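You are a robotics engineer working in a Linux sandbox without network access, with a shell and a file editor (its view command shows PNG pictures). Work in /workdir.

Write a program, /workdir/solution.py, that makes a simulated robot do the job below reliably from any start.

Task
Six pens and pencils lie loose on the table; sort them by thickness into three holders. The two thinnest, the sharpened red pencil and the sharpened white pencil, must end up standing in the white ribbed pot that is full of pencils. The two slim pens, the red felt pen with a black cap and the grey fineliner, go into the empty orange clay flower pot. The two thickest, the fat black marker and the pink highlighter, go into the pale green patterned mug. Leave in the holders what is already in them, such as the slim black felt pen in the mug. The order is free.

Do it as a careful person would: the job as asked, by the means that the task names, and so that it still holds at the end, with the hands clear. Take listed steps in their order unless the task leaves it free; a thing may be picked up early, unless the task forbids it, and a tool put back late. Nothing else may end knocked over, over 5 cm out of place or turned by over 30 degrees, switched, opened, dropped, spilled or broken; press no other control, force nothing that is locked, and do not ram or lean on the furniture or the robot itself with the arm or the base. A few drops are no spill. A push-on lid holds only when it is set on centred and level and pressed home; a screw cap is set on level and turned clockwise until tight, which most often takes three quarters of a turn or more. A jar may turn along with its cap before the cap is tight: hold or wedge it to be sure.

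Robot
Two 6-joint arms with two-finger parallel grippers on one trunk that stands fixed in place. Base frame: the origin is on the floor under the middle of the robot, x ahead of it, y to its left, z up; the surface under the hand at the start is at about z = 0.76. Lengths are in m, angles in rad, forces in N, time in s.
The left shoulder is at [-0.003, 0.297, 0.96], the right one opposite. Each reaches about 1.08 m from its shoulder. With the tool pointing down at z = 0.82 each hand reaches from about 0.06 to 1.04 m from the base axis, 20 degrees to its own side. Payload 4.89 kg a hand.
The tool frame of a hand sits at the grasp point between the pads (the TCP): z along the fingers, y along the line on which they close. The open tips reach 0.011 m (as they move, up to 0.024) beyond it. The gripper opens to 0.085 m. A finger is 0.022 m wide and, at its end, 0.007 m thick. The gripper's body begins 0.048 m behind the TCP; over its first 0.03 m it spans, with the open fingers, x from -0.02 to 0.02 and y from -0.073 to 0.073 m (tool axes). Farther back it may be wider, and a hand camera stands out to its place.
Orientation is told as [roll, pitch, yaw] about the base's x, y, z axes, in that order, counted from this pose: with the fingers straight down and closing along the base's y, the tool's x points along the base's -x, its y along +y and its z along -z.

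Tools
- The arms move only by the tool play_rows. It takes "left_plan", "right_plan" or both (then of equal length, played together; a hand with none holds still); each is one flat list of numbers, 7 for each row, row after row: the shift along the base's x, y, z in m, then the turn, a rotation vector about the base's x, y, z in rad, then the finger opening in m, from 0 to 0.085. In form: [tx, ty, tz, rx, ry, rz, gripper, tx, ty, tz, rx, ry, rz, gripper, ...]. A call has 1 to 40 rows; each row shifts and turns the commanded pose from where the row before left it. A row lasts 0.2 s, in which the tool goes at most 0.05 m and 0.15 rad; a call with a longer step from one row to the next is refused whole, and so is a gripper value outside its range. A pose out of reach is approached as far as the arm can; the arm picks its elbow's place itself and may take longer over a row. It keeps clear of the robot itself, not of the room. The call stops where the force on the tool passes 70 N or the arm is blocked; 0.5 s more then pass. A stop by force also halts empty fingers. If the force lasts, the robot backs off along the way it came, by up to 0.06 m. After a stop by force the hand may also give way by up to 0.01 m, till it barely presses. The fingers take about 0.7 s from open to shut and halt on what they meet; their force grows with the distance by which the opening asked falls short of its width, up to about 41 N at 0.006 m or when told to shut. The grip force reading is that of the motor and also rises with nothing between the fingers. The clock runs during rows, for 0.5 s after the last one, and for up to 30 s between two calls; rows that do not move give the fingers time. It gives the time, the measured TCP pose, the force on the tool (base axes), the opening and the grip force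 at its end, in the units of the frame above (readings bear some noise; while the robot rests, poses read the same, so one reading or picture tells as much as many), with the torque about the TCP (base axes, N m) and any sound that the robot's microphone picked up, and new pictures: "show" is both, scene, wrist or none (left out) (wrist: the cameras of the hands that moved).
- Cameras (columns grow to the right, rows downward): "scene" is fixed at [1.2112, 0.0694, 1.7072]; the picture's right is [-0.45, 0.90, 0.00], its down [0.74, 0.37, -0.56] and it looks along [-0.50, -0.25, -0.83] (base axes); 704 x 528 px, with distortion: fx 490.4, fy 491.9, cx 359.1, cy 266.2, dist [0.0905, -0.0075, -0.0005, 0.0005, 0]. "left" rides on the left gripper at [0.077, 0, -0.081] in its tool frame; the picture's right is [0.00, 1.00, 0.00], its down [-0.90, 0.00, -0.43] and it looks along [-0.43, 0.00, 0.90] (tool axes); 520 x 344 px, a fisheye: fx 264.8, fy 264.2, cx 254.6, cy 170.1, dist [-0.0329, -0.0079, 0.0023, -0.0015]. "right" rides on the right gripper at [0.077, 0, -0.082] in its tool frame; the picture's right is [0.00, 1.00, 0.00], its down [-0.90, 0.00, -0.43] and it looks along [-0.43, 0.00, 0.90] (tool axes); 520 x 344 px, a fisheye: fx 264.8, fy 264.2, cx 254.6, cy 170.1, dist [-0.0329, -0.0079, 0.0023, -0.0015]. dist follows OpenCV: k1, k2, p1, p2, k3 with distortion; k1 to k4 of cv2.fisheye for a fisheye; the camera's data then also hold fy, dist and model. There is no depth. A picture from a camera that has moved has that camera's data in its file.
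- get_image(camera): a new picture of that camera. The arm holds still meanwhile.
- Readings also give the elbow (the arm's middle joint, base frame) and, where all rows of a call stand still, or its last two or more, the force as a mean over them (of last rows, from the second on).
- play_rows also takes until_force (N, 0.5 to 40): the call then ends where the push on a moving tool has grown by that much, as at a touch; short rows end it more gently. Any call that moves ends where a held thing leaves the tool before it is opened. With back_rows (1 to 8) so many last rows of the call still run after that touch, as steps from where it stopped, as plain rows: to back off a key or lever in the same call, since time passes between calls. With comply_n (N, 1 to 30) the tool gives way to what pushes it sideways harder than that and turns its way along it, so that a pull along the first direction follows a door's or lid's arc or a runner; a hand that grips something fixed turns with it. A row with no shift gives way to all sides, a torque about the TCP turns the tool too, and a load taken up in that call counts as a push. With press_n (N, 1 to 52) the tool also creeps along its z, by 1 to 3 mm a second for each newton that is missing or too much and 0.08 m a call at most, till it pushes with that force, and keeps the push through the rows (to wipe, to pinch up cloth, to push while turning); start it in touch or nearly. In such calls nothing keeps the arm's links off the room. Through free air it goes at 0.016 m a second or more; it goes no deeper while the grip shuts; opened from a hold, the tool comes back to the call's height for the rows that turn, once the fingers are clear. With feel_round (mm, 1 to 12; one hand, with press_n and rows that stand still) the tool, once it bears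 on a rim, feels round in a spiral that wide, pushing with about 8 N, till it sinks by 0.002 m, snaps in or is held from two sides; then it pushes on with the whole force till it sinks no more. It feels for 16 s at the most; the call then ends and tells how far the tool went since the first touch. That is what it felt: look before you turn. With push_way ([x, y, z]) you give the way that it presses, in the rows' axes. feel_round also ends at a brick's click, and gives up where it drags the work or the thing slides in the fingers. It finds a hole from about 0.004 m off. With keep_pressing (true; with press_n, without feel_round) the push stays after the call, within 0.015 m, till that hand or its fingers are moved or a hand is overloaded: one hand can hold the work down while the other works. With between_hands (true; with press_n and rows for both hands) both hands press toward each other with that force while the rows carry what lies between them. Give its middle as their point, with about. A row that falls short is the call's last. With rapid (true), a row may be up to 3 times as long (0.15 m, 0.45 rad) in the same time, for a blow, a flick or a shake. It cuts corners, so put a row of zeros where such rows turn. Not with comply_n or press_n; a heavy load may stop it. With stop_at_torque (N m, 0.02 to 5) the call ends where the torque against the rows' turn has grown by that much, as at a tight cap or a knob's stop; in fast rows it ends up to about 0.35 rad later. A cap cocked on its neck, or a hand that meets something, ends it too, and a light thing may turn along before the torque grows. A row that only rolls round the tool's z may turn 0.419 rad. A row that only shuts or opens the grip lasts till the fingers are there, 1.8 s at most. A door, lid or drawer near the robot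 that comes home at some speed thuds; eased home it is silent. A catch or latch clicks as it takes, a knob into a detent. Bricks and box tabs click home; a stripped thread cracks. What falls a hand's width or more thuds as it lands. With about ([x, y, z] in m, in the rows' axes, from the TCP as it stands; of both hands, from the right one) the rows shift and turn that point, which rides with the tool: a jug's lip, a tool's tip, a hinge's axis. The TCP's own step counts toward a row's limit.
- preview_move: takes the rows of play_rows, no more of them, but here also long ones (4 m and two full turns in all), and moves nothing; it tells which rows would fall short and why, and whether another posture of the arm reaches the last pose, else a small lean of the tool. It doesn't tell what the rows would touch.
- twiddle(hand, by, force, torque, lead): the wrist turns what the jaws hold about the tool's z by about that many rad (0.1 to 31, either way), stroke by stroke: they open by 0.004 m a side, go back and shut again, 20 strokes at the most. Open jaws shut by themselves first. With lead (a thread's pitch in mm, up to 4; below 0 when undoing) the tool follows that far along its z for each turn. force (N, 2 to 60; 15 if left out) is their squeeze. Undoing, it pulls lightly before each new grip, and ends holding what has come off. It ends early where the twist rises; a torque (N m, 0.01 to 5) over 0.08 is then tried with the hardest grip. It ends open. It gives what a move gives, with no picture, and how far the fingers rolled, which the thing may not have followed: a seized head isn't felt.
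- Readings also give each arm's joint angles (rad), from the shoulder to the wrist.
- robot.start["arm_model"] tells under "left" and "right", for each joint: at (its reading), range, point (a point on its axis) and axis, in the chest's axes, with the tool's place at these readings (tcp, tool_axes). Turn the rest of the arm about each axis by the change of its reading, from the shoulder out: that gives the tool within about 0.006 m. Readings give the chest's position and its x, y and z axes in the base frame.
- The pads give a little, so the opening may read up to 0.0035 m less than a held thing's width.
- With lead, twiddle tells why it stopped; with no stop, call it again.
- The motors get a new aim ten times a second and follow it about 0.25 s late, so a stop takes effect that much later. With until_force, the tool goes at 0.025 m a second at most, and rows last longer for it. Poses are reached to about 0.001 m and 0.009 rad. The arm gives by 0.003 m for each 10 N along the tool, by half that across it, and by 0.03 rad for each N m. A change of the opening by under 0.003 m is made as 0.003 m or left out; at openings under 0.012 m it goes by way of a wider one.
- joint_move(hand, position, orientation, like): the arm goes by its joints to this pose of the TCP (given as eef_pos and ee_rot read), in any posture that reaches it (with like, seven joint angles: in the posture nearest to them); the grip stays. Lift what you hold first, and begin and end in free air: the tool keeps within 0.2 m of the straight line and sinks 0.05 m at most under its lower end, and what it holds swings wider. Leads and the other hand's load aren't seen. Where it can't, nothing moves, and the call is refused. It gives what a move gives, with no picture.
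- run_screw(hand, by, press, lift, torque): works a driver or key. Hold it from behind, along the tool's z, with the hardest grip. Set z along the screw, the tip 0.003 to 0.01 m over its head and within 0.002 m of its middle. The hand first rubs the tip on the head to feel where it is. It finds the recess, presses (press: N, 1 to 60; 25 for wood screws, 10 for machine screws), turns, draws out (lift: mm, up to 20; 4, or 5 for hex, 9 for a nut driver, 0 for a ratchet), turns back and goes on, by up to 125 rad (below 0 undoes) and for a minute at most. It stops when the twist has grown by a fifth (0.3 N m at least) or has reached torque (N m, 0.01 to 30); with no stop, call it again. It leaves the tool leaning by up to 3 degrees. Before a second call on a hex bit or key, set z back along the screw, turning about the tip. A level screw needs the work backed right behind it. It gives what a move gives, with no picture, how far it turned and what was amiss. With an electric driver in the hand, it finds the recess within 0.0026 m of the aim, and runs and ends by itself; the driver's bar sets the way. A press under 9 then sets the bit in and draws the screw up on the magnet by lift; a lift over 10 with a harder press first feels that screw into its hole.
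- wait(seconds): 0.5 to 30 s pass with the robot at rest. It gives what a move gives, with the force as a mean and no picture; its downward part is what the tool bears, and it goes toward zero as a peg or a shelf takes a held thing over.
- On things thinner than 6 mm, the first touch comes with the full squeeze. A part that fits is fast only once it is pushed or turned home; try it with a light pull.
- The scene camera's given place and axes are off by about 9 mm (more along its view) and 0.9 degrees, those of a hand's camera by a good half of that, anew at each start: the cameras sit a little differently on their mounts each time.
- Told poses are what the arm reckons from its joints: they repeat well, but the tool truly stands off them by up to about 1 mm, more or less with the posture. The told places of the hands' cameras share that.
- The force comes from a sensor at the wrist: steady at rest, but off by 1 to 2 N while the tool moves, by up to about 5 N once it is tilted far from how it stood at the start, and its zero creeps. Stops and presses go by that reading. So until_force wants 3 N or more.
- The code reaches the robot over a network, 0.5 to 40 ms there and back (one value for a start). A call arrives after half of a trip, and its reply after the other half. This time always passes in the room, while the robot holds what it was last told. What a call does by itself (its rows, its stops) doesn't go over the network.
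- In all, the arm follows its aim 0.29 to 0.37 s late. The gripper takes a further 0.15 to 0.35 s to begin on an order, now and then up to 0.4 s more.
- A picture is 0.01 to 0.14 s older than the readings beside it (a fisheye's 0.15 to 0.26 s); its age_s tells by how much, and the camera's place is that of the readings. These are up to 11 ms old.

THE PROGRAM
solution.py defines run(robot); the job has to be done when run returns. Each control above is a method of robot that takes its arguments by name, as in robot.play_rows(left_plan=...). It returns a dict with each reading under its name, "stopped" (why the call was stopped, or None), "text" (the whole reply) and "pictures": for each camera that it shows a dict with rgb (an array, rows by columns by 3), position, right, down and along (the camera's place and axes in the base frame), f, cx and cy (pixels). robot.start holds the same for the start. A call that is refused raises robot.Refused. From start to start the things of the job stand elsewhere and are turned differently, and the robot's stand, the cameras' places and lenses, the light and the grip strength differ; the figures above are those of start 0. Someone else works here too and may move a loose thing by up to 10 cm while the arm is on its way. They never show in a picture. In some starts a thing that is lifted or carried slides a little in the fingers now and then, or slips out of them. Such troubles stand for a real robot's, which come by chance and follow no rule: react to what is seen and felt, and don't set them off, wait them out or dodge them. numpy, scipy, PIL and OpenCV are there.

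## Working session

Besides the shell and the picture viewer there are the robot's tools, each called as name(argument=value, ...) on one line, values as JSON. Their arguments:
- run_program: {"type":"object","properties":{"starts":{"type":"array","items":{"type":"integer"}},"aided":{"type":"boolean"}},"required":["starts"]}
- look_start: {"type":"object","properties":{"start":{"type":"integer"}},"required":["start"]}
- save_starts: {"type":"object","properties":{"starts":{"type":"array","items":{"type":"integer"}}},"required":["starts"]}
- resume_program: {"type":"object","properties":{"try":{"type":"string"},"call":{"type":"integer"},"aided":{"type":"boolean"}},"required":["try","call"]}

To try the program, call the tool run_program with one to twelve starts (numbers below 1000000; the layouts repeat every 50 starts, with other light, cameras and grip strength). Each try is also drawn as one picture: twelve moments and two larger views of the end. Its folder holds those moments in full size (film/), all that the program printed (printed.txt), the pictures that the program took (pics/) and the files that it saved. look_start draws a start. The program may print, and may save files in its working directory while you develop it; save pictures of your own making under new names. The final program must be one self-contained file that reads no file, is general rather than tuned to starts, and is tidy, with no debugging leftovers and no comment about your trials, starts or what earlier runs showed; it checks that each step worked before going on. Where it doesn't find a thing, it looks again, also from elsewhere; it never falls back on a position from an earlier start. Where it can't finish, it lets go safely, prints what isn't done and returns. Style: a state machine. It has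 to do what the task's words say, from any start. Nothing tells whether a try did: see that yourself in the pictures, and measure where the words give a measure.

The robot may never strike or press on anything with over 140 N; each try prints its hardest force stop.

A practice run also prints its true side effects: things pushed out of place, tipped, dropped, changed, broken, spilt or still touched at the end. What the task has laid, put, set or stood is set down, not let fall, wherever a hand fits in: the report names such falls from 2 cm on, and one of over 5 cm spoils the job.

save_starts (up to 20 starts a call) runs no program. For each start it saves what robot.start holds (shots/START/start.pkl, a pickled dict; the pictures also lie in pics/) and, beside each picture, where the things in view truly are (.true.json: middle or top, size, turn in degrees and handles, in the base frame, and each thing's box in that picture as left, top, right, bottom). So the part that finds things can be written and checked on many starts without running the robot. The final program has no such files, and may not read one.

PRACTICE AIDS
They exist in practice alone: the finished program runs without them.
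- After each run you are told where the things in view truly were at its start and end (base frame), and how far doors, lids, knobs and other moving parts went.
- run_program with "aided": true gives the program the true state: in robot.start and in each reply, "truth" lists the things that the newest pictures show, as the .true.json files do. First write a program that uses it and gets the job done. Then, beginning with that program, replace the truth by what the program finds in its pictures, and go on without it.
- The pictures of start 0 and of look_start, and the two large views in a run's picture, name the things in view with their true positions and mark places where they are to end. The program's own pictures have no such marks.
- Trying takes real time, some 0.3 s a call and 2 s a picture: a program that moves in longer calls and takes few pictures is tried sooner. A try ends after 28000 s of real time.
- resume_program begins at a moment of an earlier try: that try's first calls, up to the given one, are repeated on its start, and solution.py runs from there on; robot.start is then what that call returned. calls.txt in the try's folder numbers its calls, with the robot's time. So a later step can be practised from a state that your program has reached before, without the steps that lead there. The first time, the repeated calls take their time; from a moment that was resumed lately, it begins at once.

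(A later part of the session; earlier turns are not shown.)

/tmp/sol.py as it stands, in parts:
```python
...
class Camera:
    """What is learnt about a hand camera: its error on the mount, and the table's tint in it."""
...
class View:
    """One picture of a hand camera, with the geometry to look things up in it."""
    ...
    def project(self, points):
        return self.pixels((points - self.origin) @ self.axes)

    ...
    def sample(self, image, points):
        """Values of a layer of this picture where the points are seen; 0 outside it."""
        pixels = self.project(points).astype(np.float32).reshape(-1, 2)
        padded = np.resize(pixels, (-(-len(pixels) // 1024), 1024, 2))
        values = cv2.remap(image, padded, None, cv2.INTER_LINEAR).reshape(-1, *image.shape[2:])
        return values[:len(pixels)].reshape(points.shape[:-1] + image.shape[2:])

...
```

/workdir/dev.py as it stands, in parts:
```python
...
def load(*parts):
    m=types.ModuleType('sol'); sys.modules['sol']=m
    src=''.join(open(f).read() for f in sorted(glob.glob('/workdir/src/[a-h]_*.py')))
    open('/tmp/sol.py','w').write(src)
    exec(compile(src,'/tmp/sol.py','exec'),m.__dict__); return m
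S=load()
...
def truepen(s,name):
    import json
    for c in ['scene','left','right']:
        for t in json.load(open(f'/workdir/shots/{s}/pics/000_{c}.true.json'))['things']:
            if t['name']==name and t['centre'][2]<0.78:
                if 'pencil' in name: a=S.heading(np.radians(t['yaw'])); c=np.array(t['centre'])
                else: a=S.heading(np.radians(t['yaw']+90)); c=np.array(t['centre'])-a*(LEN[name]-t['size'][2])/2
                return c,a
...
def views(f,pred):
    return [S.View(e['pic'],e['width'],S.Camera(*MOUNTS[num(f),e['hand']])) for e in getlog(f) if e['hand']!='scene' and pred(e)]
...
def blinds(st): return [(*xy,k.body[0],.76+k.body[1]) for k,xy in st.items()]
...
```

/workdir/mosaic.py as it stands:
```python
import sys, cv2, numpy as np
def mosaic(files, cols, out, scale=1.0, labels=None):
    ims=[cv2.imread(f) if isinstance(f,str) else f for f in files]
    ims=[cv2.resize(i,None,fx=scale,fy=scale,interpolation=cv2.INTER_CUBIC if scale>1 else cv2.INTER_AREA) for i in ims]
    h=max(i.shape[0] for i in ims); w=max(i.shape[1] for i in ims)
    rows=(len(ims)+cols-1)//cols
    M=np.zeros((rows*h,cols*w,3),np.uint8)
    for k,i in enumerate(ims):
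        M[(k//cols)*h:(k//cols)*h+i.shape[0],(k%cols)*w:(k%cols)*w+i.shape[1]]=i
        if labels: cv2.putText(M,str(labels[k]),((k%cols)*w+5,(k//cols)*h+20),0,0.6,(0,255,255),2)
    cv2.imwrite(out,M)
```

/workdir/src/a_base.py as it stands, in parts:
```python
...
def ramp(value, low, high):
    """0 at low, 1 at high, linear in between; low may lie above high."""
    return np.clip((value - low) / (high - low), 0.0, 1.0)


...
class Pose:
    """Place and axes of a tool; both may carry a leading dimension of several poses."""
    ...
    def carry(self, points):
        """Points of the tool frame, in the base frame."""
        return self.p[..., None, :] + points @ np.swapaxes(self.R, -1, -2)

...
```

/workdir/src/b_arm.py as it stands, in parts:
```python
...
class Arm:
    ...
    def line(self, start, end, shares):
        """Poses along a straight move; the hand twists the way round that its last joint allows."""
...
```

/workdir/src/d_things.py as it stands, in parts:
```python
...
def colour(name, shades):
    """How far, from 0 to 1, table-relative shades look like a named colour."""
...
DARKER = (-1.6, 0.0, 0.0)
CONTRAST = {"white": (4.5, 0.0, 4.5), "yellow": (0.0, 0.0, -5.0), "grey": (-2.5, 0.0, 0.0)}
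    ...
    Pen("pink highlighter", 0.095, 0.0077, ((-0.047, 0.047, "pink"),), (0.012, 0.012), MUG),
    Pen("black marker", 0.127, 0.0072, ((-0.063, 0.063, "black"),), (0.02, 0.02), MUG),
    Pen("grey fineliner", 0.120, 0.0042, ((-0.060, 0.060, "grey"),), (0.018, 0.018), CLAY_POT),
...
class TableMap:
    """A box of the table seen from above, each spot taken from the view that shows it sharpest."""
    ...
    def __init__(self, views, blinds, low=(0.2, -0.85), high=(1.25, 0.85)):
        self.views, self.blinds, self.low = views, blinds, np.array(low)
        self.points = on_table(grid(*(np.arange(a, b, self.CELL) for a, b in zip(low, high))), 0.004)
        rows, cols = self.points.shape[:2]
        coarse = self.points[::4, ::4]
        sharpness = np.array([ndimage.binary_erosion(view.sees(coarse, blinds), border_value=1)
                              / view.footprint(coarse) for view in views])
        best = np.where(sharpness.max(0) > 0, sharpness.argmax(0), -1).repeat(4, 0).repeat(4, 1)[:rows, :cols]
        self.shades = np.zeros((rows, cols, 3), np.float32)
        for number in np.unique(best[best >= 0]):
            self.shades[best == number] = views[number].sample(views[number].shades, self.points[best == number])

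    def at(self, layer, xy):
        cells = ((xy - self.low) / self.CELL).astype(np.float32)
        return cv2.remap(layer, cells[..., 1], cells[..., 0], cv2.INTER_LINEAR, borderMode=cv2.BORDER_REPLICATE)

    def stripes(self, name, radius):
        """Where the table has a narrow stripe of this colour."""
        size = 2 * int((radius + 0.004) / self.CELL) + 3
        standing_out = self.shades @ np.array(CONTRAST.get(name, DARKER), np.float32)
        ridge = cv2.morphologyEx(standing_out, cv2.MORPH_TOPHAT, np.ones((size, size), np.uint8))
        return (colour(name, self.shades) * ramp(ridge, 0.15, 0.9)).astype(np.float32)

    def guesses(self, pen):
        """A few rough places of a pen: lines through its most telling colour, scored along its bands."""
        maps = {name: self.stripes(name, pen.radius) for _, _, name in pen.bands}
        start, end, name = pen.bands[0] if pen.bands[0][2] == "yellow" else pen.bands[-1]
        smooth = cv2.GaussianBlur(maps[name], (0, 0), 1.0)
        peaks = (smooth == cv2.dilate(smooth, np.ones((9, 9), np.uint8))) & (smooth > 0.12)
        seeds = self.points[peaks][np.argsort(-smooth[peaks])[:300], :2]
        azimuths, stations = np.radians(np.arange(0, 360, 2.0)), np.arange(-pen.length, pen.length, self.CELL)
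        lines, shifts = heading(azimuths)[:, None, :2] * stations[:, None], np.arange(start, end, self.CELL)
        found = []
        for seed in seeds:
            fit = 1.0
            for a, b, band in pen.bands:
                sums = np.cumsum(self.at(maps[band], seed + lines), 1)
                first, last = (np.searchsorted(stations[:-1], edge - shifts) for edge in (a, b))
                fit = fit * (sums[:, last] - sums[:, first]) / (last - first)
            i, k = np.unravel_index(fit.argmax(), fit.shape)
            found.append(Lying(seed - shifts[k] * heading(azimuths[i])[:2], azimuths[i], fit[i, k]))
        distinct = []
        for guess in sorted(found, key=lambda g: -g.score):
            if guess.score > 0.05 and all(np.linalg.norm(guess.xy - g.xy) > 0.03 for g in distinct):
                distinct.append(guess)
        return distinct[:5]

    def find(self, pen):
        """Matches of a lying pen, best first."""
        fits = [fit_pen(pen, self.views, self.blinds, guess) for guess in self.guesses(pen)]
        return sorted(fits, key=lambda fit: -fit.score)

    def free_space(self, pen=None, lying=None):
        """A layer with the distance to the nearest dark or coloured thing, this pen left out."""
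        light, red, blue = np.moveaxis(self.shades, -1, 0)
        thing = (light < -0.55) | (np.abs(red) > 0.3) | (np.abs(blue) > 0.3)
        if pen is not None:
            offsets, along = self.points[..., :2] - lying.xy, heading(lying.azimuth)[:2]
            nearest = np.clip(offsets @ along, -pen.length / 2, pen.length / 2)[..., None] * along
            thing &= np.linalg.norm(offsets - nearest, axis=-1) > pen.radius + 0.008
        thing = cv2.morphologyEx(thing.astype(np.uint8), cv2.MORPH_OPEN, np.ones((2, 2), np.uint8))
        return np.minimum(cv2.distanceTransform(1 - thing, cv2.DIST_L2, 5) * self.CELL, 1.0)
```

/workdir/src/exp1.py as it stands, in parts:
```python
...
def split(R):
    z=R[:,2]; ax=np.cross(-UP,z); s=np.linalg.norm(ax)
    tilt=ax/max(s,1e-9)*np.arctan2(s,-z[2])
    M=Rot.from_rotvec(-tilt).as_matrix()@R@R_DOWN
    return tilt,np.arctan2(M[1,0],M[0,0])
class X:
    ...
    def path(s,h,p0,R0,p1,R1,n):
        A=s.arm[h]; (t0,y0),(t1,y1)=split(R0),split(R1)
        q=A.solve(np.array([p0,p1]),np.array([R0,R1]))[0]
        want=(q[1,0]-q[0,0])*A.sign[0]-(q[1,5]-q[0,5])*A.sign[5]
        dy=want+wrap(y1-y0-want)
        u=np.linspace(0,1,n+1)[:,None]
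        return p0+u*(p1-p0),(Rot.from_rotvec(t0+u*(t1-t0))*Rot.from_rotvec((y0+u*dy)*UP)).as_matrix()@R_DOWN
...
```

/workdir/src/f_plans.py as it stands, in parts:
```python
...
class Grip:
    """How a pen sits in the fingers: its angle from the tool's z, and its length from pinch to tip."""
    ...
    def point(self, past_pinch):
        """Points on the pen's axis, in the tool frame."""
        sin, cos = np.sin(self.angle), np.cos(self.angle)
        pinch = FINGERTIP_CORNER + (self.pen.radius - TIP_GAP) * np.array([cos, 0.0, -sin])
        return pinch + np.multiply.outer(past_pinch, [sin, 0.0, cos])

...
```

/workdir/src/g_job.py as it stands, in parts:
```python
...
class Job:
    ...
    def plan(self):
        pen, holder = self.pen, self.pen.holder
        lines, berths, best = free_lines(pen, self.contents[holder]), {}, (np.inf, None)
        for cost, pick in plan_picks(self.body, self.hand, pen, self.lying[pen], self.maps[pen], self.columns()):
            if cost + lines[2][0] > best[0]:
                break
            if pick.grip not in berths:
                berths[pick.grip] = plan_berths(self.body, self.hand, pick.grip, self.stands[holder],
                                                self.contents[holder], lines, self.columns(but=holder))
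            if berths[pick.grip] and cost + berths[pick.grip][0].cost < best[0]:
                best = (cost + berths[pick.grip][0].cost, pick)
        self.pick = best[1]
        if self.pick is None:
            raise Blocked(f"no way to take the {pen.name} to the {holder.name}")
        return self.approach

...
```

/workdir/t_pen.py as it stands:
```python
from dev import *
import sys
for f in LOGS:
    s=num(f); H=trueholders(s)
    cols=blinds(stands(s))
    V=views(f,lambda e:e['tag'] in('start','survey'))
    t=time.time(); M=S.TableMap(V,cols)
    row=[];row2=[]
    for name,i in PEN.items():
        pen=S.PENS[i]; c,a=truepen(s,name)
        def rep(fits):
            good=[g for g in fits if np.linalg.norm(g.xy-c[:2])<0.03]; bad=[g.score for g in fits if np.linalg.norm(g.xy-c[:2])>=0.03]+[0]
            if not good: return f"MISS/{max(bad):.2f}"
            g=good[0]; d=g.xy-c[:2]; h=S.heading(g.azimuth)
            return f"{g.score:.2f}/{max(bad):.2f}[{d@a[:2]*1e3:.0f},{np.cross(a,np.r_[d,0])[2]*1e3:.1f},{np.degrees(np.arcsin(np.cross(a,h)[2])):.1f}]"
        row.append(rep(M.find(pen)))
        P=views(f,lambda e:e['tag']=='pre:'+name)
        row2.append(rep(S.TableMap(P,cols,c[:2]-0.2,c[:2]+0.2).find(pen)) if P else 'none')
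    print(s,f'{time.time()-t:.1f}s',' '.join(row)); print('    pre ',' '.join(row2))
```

View /workdir/runs/008_start0/film.png

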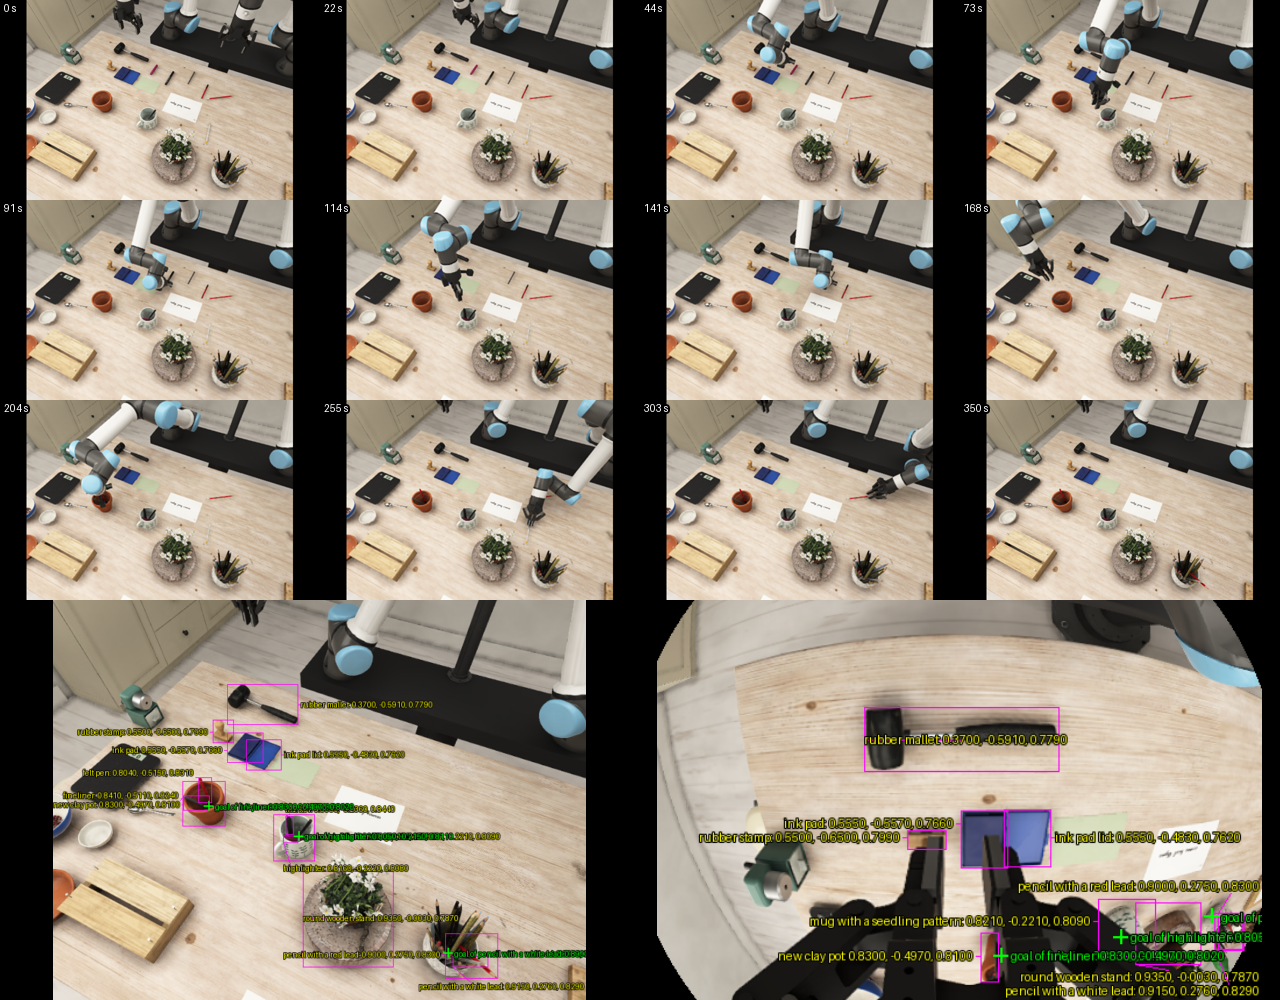

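```bash
cd /workdir; ls runs/008_start2/pics | head -12 | tr '\n' ' '; cat >> dev.py <<'EOF'
class Run:
    def __init__(self,d):
        self.d=d; D=pickle.load(open(d+'/dev.pkl','rb')); self.looks,self.calls,self.cams=D['looks'],D['calls'],D['cams']; self.s=int(d.split('start')[1])
    def view(self,e,load=True):
        p=dict(e['pic']); p['rgb']=cv2.imread(f"{self.d}/pics/{e['n']:03d}_{e['hand']}.png")[...,::-1].copy()
        return S.View(p,e['width'],S.Camera(*self.cams[e['hand']]),e['load'] if load else ())
    def stands(self,e): return {k:e['stands'][k.name] for k in (S.PLANT,S.MUG,S.CLAY_POT,S.PENCIL_POT) if k.name in e['stands']}
BYNAME={p.name:p for p in S.PENS}
def runs(pat): return [Run(d) for d in sorted(glob.glob('/workdir/runs/'+pat)) if os.path.exists(d+'/dev.pkl')]
def bgr(v): return np.ascontiguousarray(v.picture['rgb'][...,::-1])
EOF
cat > t_x.py <<'EOF'
from dev import *
ims=[];lab=[]
for R in runs('008*'):
    for e in [e for e in R.looks if e['state']=='approach' and e['pen']=='black marker'][:2]:
        v=R.view(e); c,a=truepen(R.s,'marker'); M=S.TableMap([v],blinds(R.stands(e)),c[:2]-.22,c[:2]+.22); pen=BYNAME[e['pen']]
        F=M.find(pen); print(R.s,[(round(f.score,2),np.round(f.xy-c[:2],3)) for f in F]); 
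        print(np.round(v.sample(v.shades,c+np.linspace(-.06,.06,7)[:,None]*a),2).tolist()[::2])
        ims.append(bgr(v)); lab.append(R.s)
mosaic(ims,4,'v/x.png',0.9,lab)
EOF
python t_x.py | python -c "
import sys,re
for l in sys.stdin: print(re.sub(r'(\d\.\d\d\d)\d+',r'\1',l),end='')"
```

```text
000_left.json 000_left.png 000_right.json 000_right.png 000_scene.json 000_scene.png 002_left.json 002_left.png 004_left.json 004_left.png 007_left.json 007_left.png [ WARN:0@0.346] global loadsave.cpp:275 findDecoder imread_('/workdir/runs/008_start0/pics/050_right.png'): can't open/read file: check file path/integrity
Traceback (most recent call last):
  File "/workdir/t_x.py", line 5, in <module>
    v=R.view(e); c,a=truepen(R.s,'marker'); M=S.TableMap([v],blinds(R.stands(e)),c[:2]-.22,c[:2]+.22); pen=BYNAME[e['pen']]
  File "/workdir/dev.py", line 42, in view
    p=dict(e['pic']); p['rgb']=cv2.imread(f"{self.d}/pics/{e['n']:03d}_{e['hand']}.png")[...,::-1].copy()
                               ~~~~~~~~~~~~~~~~~~~~~~~~~~~~~~~~~~~~~~~~~~~~~~~~~~~~~~~~~^^^^^^^^^^
TypeError: 'NoneType' object is not subscriptable
```

View /workdir/v/x.png

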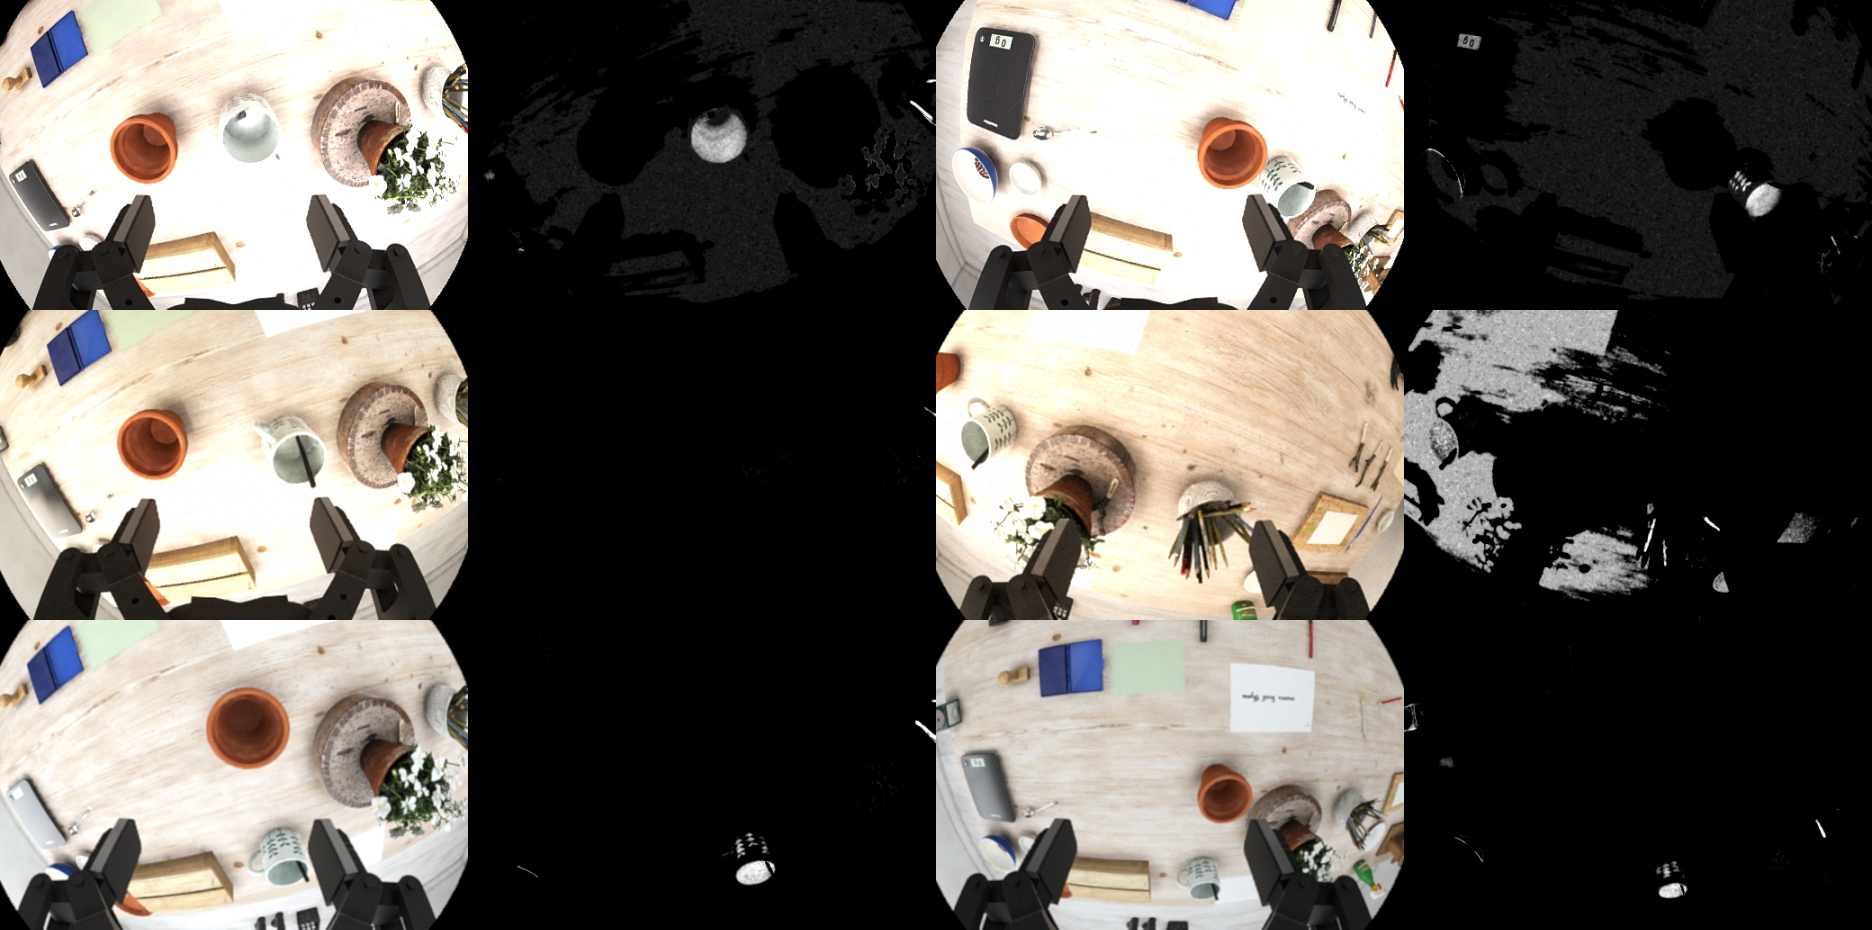

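```bash
cd /workdir; ls runs/008_start0/pics | grep png | tr '\n' ' '; ls -la runs/008_start0; python -c "
from dev import *
print([e['n'] for e in Run('runs/008_start0').looks])"
```

```text
000_left.png 000_right.png 000_scene.png 002_left.png 004_left.png 007_left.png 009_left.png 013_right.png 015_right.png 017_right.png 020_right.png 023_right.png 025_right.png 028_right.png 031_right.png 033_right.png 039_right.png 041_right.png 044_right.png 048_right.png 054_right.png 056_right.png 059_right.png 062_right.png 064_right.png 070_right.png 072_right.png 075_right.png 078_right.png 084_right.png 086_right.png 088_right.png 091_right.png 093_right.png 095_right.png 098_right.png 100_right.png 106_right.png 108_right.png 111_right.png 114_right.png 119_right.png 122_right.png 124_right.png 126_right.png 129_right.png 134_right.png 136_right.png 139_right.png 141_right.png 147_right.png 149_right.png 151_right.png 155_left.png 158_left.png 160_left.png 162_left.png 164_left.png 168_left.png 170_left.png 176_left.png 178_left.png 180_left.png 184_left.png 189_left.png 192_left.png 194_left.png 196_left.png 198_left.png 200_left.png 202_left.png 208_left.png 210_left.png 212_left.png 216_left.png 221_left.png 224_left.png 226_left.png 228_left.png 230_left.png total 2368
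drwxr-xr-x  4 agent agent    4096 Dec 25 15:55 .
drwxr-xr-x 19 agent agent    4096 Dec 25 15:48 ..
-rw-r--r--  1 agent agent    4157 Jan  1  1970 calls.txt
-rw-r--r--  1 agent agent  654841 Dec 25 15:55 dev.pkl
drwxr-xr-x  2 agent agent    4096 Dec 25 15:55 film
-rw-r--r--  1 agent agent 1663134 Jan  1  1970 film.png
drwxr-xr-x  2 agent agent    4096 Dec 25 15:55 pics
-rw-r--r--  1 agent agent      35 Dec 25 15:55 printed.txt
-rw-r--r--  1 agent agent   66997 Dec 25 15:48 solution.py
-rw-r--r--  1 agent agent    3655 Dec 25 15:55 trace.txt
[2, 4, 6, 8, 11, 13, 15, 17, 19, 21, 23, 25, 27, 32, 34, 36, 39, 44, 46, 48, 50, 52, 57, 59, 61, 63, 68, 70, 72, 74, 76, 78, 80, 82, 87, 89, 91, 93, 98, 100, 102, 104, 106, 111, 113, 115, 117, 122, 124, 126, 129, 131, 133, 135, 137, 140, 142, 147, 149, 151, 154, 159, 161, 163, 165, 167, 169, 171, 176, 178, 180, 183, 188, 190, 192, 194, 196]
```

```bash
cd /workdir; python - <<'EOF'
s=open('dev.py').read()
s=s.replace("self.s=int(d.split('start')[1])","self.s=int(d.split('start')[1])\n        for e,f in zip(self.looks,[f for f in sorted(glob.glob(d+'/pics/*.png'),key=lambda f:int(os.path.basename(f).split('_')[0])) if '/000_' not in f]): e['file']=f")
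s=s.replace('''cv2.imread(f"{self.d}/pics/{e['n']:03d}_{e['hand']}.png")''',"cv2.imread(e['file'])")
open('dev.py','w').write(s)
EOF
cat > r3.py <<'EOF'
import sys,re
for l in sys.stdin: print(re.sub(r'(\d\.\d\d\d)\d+',r'\1',l).replace('np.float64','').replace('np.float32','').replace('array',''),end='')
EOF
python t_x.py | python r3.py
```

```text
0 [((1.02), ([-0.003, -0.001])), ((0.32), ([-0.093, -0.29 ])), ((0.05), ([-0.274,  0.182])), ((0.04), ([-0.284,  0.09 ])), ((0.03), ([-0.283,  0.138]))]
[[-1.75, -0.059, 0.050], [-1.169, -0.070, 0.059], [-0.939, -0.059, 0.070], [-1.210, 0.039, -0.019]]
0 [((1.02), ([-0.004, -0.001])), ((0.42), ([-0.094, -0.279])), ((0.34), ([-0.289,  0.137])), ((0.32), ([-0.072,  0.126])), ((0.3), ([-0.286,  0.174]))]
[[-1.840, -0.070, 0.070], [-1.120, -0.050, 0.050], [-0.689, -0.050, 0.059], [-1.710, 0.019, -0.0]]
2 [((0.09), ([-0.086, -0.281])), ((0.03), ([-0.237, -0.159])), ((0.03), ([-0.239, -0.102])), ((0.02), ([-0.23 ,  0.164])), ((0.02), ([-0.239, -0.052]))]
[[-1.950, -0.059, 0.070], [-1.559, -0.079, 0.059], [-0.430, -0.100, 0.109], [-1.070, -0.079, 0.079]]
2 [((0.03), ([-0.225, -0.023])), ((0.02), ([-0.252, -0.151])), ((0.02), ([-0.233, -0.056])), ((0.02), ([-0.237, -0.107])), ((0.02), ([-0.078, -0.283]))]
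[[-1.870, -0.079, 0.090], [-1.580, -0.079, 0.070], [-0.469, -0.090, 0.100], [-1.070, -0.090, 0.070]]
26 [((0.18), ([-0.221, -0.029])), ((0.03), ([-0.248, -0.053])), ((0.03), ([-0.242, -0.101])), ((0.02), ([-0.235, -0.159])), ((0.02), ([-0.083, -0.281]))]
[[-1.769, -0.039, 0.070], [-1.149, -0.059, 0.059], [-1.120, -0.070, 0.070], [-1.610, -0.029, 0.059]]
4 [((0.18), ([-0.221, -0.113])), ((0.03), ([-0.228, -0.062])), ((0.03), ([-0.229, -0.024])), ((0.02), ([-0.283, -0.222])), ((0.02), ([-0.082, -0.281]))]
[[-1.789, -0.079, 0.090], [-1.700, -0.070, 0.059], [-0.550, -0.059, 0.100], [-1.509, -0.029, 0.059]]
4 [((0.21), ([-0.091, -0.287])), ((0.03), ([-0.246, -0.162])), ((0.03), ([-0.231, -0.018])), ((0.03), ([-0.246, -0.054])), ((0.02), ([-0.233, -0.099]))]
[[-1.809, -0.050, 0.059], [-1.720, -0.059, 0.059], [-0.600, -0.079, 0.090], [-1.480, -0.059, 0.059]]
```

View /workdir/v/x.png

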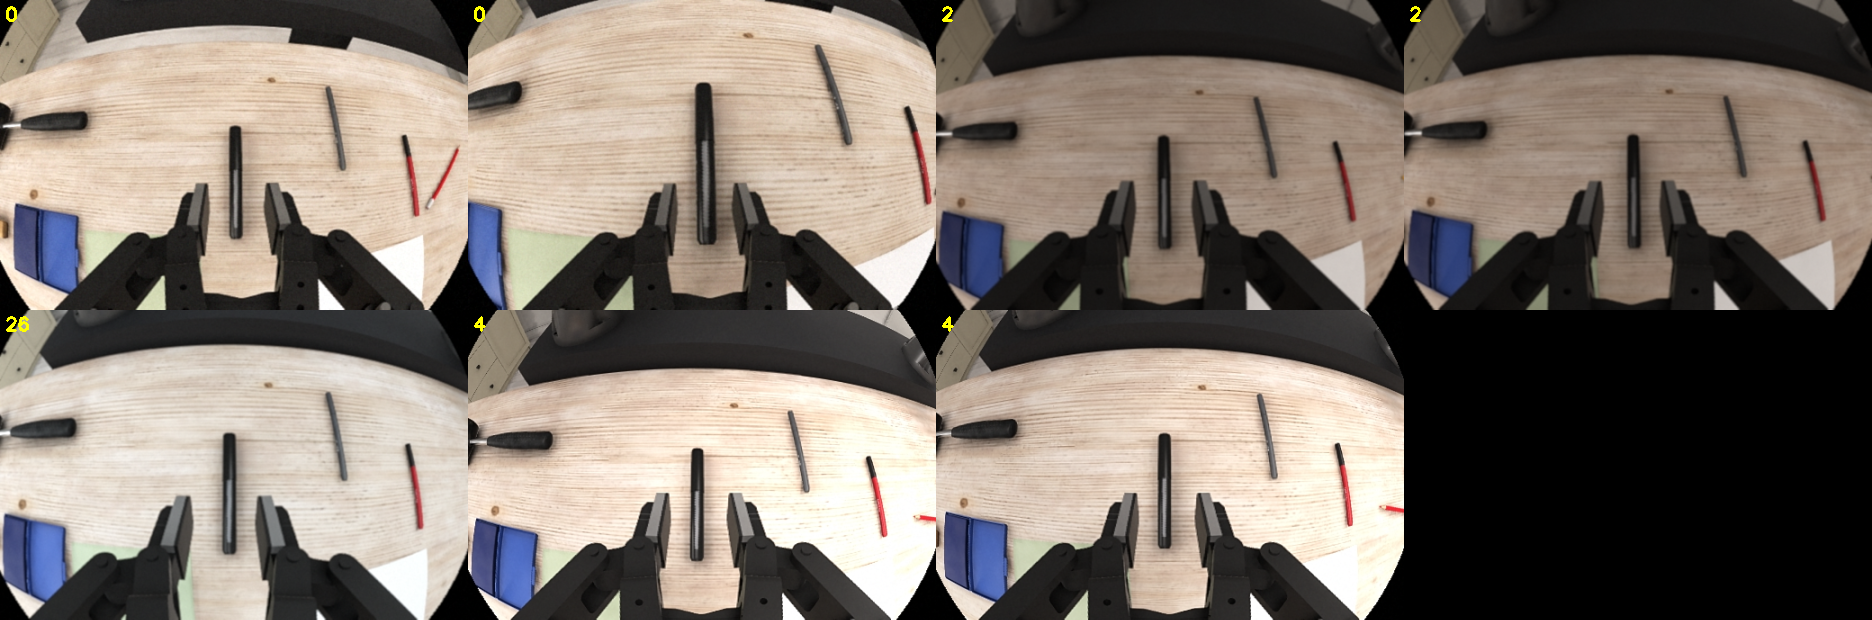

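```bash
cd /workdir; python - <<'EOF'
s=open('/workdir/src/d_things.py').read()
s=s.replace('''            self.shades[best == number] = views[number].sample(views[number].shades, self.points[best == number])
''','''            self.shades[best == number] = views[number].sample(views[number].shades, self.points[best == number])
        self.seen = best >= 0
        if self.seen.any():
            self.shades = self.shades[tuple(ndimage.distance_transform_edt(~self.seen, return_indices=True)[1])]
''')
s=s.replace('''        standing_out = self.shades @ np.array(CONTRAST.get(name, DARKER), np.float32)
        ridge = cv2.morphologyEx(standing_out, cv2.MORPH_TOPHAT, np.ones((size, size), np.uint8))
        return (colour(name, self.shades) * ramp(ridge, 0.15, 0.9)).astype(np.float32)
''','''        shades = cv2.GaussianBlur(self.shades, (0, 0), max(radius - 0.0035, 0.0005) / self.CELL)
        standing_out = shades @ np.array(CONTRAST.get(name, DARKER), np.float32)
        ridge = cv2.morphologyEx(standing_out, cv2.MORPH_TOPHAT, np.ones((size, size), np.uint8))
        return (colour(name, shades) * ramp(ridge, 0.15, 0.9) * np.where(self.seen, 1.0, 0.4)).astype(np.float32)
''').replace("return distinct[:5]","return distinct[:8]").replace("thing = (light < -0.55) | (np.abs(red) > 0.3) | (np.abs(blue) > 0.3)","thing = self.seen & ((light < -0.55) | (np.abs(red) > 0.3) | (np.abs(blue) > 0.3))")
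open('/workdir/src/d_things.py','w').write(s)
EOF
python t_x.py | python r3.py | grep -v '^\[' | cut -c1-120; python t_pen.py | cut -c1-170 | grep -v pre
cat > t_y.py <<'EOF'
from dev import *
ims=[];lab=[]
R=runs('008_start0')[0]
for p in S.PENS:
    for e in [e for e in R.looks if e['state'] in('pinch','aim','lower') and e['pen']==p.name][1:]:
        v=R.view(e); im=bgr(v); g=S.Grip(p,*e['grip']); P=S.Pose(*e['pose'])
        for q in v.project(P.carry(g.point(np.array([g.reach,0,g.reach-p.length])))): cv2.line(im,(int(q[0])-22,int(q[1])),(int(q[0])-14,int(q[1])),(0,255,0),1)
        ims.append(im[:,110:410]); lab.append(e['state'])
ims=[ims[3*i+k] for k in range(3) for i in range(6)]
mosaic(ims,6,'v/x.png',1.05)
EOF
python t_y.py
```

```text
0 [((1.01), ([-0.004, -0.003])), ((0.04), ([-0.285,  0.096])), ((0.02), ([-0.079,  0.128])), ((0.02), ([-0.082, -0.283])
0 [((1.02), ([-0.004, -0.002])), ((0.34), ([-0.285,  0.13 ])), ((0.31), ([-0.069,  0.126])), ((0.29), ([-0.283,  0.174])
2 [((0.31), ([-0.089, -0.282])), ((0.16), ([-0.221,  0.088])), ((0.16), ([-0.221,  0.161])), ((0.05), ([-0.223, -0.055])
2 [((0.23), ([-0.087, -0.288])), ((0.03), ([-0.225,  0.012])), ((0.03), ([-0.244, -0.028])), ((0.03), ([-0.242, -0.097])
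26 [((0.15), ([-0.222,  0.093])), ((0.15), ([-0.221, -0.013])), ((0.03), ([-0.231, -0.096])), ((0.03), ([-0.242, -0.051]
4 [((1.02), ([-0.002,  0.002])), ((0.16), ([-0.223,  0.243])), ((0.15), ([-0.221,  0.06 ])), ((0.05), ([-0.225,  0.148])
4 [((0.18), ([-0.221, -0.053])), ((0.03), ([-0.262,  0.012])), ((0.03), ([-0.252, -0.165])), ((0.03), ([-0.244,  0.112])
2 1.5s 1.01/0.07[3,-1.6,-0.3] 0.76/0.07[-1,-2.6,-0.8] 0.98/0.00[2,-0.5,0.1] 0.88/0.45[1,-0.3,0.3] 1.01/0.31[2,-0.2,0.3] 0.96/0.00[0,-0.3,-0.1]
3 1.6s 1.02/0.07[3,-0.8,-0.1] 0.58/0.00[1,0.8,-0.6] 1.02/0.00[1,-3.0,0.4] 0.94/0.64[-1,-2.5,0.3] 1.01/0.49[0,-1.4,0.2] 1.00/0.04[0,-0.5,0.0]
4 1.7s 1.01/0.07[1,-0.4,-0.1] 0.97/0.23[1,-0.5,0.1] 1.01/0.00[1,1.5,-0.2] 0.93/0.54[-0,1.8,0.3] 1.01/0.49[-0,1.0,0.4] 0.99/0.15[-2,0.9,0.3]
7 1.7s 1.02/0.17[-0,1.4,-0.4] 0.86/0.00[-1,-2.1,0.5] 0.98/0.00[-0,-1.3,0.3] 0.79/0.42[-3,-0.9,0.1] 0.99/0.58[-0,0.4,-0.0] 0.97/0.22[-1,0.4,-0.1]
11 1.8s 1.02/0.07[-0,5.2,0.2] 0.77/0.08[-5,0.3,1.3] 1.00/0.00[1,1.0,0.3] 0.90/0.58[-0,0.6,1.2] 0.99/0.35[1,2.7,0.2] 0.96/0.06[2,3.0,0.2]
19 1.7s 1.01/0.14[-1,1.9,0.0] 0.83/0.00[-2,-1.0,0.8] 0.97/0.00[-1,-0.9,-0.2] 0.93/0.63[-2,-1.3,0.0] 1.00/0.41[-2,-0.3,1.0] 0.98/0.05[-3,0.2,0.4]
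26 1.6s 1.02/0.07[0,0.9,-0.1] 0.90/0.00[-1,-0.4,0.2] 0.99/0.00[-3,-2.7,0.0] 0.87/0.48[-2,-3.0,0.4] 0.99/0.59[-1,-2.1,-0.1] 0.99/0.05[-2,-1.5,-0.2]
29 1.8s 1.00/0.16[1,0.1,0.2] 0.83/0.04[-1,-1.6,-0.0] 0.99/0.00[1,-2.8,0.1] 0.87/0.61[1,-2.8,-0.5] 1.00/0.50[1,-1.5,-0.1] 0.99/0.03[-1,-1.2,0.2]
33 1.8s 1.01/0.07[-1,-2.0,-0.2] 0.58/0.00[-2,0.6,-0.1] 1.01/0.00[-5,-0.1,-0.0] 0.92/0.52[-3,0.6,-0.4] 1.02/0.28[-3,1.6,-0.2] 0.99/0.05[-2,1.3,-0.0]
37 1.7s 1.02/0.07[1,0.6,0.7] 0.64/0.00[-2,-1.5,0.5] 1.00/0.00[1,-0.2,0.2] 0.90/0.59[-0,-0.0,-0.4] 1.01/0.45[2,-0.4,0.1] 0.99/0.06[0,-0.3,0.2]
```

View /workdir/v/x.png

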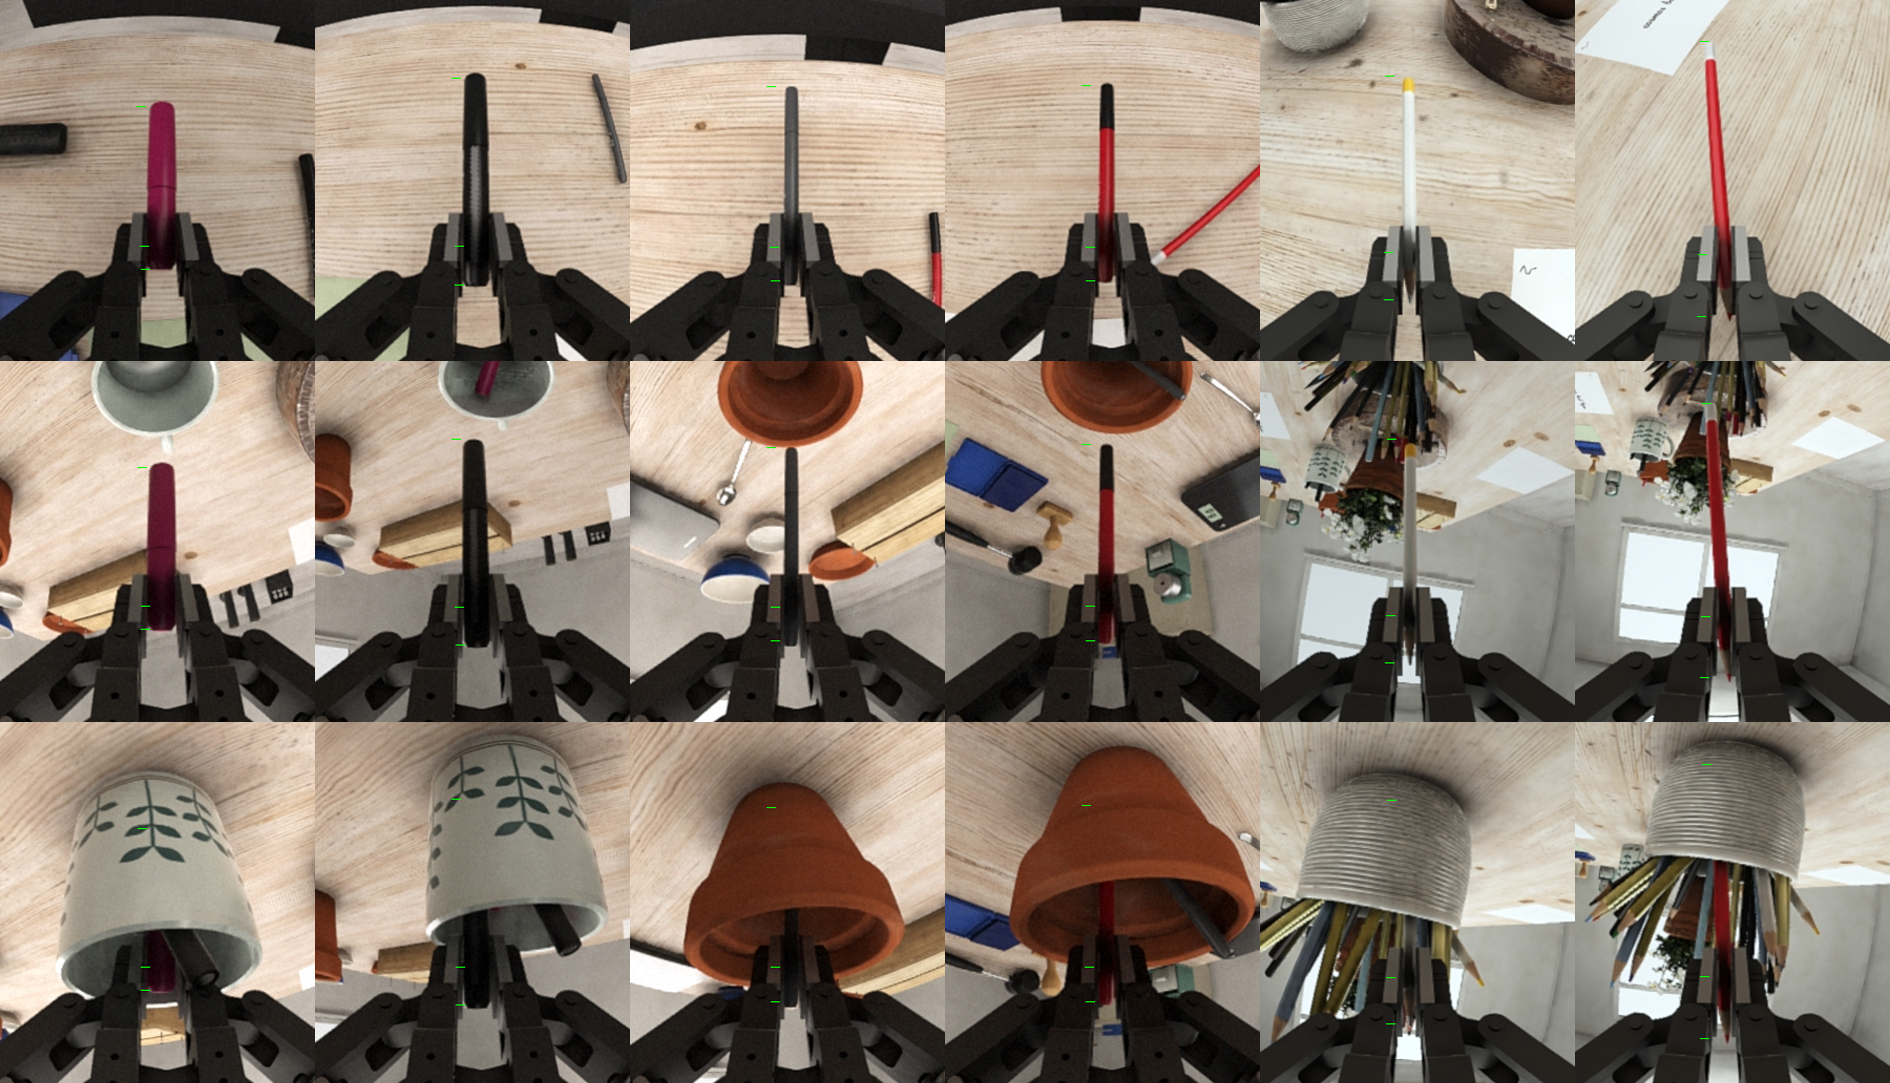

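```bash
cd /workdir; grep plan runs/008_start0/trace.txt | cut -c1-90; cat > t_y.py <<'EOF'
from dev import *
ims=[]
for R in runs('008_start2*'):
    e=[e for e in R.looks if e['state']=='approach' and e['pen']=='black marker'][0]
    v=R.view(e); c,a=truepen(R.s,'marker'); M=S.TableMap([v],blinds(R.stands(e)),c[:2]-.22,c[:2]+.22); pen=BYNAME[e['pen']]
    ims.append(np.clip(np.exp(M.shades[...,[0,0,0]])*170,0,255).astype(np.uint8)); ims.append((M.stripes('black',pen.radius)[...,None]*[255,255,255]).astype(np.uint8)); ims.append((M.seen[...,None]*[255,255,255]).astype(np.uint8))
    print([(round(g.score,2),np.round(g.xy-c[:2],3)) for g in M.guesses(pen)])
mosaic(ims,3,'v/x.png',2)
EOF
python t_y.py | python r3.py
```

```text
[17|22s] survey None -> choose (4.5s) highlighter:0.99 marker:0.84 fineliner:0.97 pen:0.99
[23|36s] choose pink highlighter -> plan (0.3s) 
[23|36s] plan pink highlighter -> approach (1.6s) a45 end0 skew0.0
[48|79s] choose black marker -> plan (0.0s) 
[48|79s] plan black marker -> approach (1.0s) a45 end0 skew0.0
[78|127s] choose grey fineliner -> plan (0.4s) 
[78|127s] plan grey fineliner -> approach (1.4s) a45 end0 skew0.0
[102|169s] choose red felt pen -> plan (0.0s) 
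[102|169s] plan red felt pen -> approach (1.4s) a45 end0 skew0.0
[137|234s] choose white pencil -> plan (0.6s) 
[137|234s] plan white pencil -> approach (0.7s) a45 end0 skew0.0
[167|293s] choose red pencil -> plan (0.0s) 
[167|293s] plan red pencil -> approach (0.6s) a45 end0 skew-0.14
[((1.0), ([-0.086, -0.283])), ((1.0), ([-0.237,  0.049])), ((1.0), ([-0.224,  0.097])), ((1.0), ([-0.227, -0.051])), ((1.0), ([-0.224,  0.169])), ((1.0), ([-0.267,  0.12 ])), ((1.0), ([-0.239, -0.16 ])), ((1.0), ([-0.231, -0.102]))]
[((1.0), ([-0.082, -0.283])), ((1.0), ([-0.231, -0.096])), ((1.0), ([-0.235, -0.159])), ((1.0), ([-0.242, -0.051])), ((1.0), ([-0.233,  0.05 ])), ((1.0), ([-0.227, -0.001])), ((1.0), ([-0.227,  0.101])), ((1.0), ([-0.237,  0.159]))]
```

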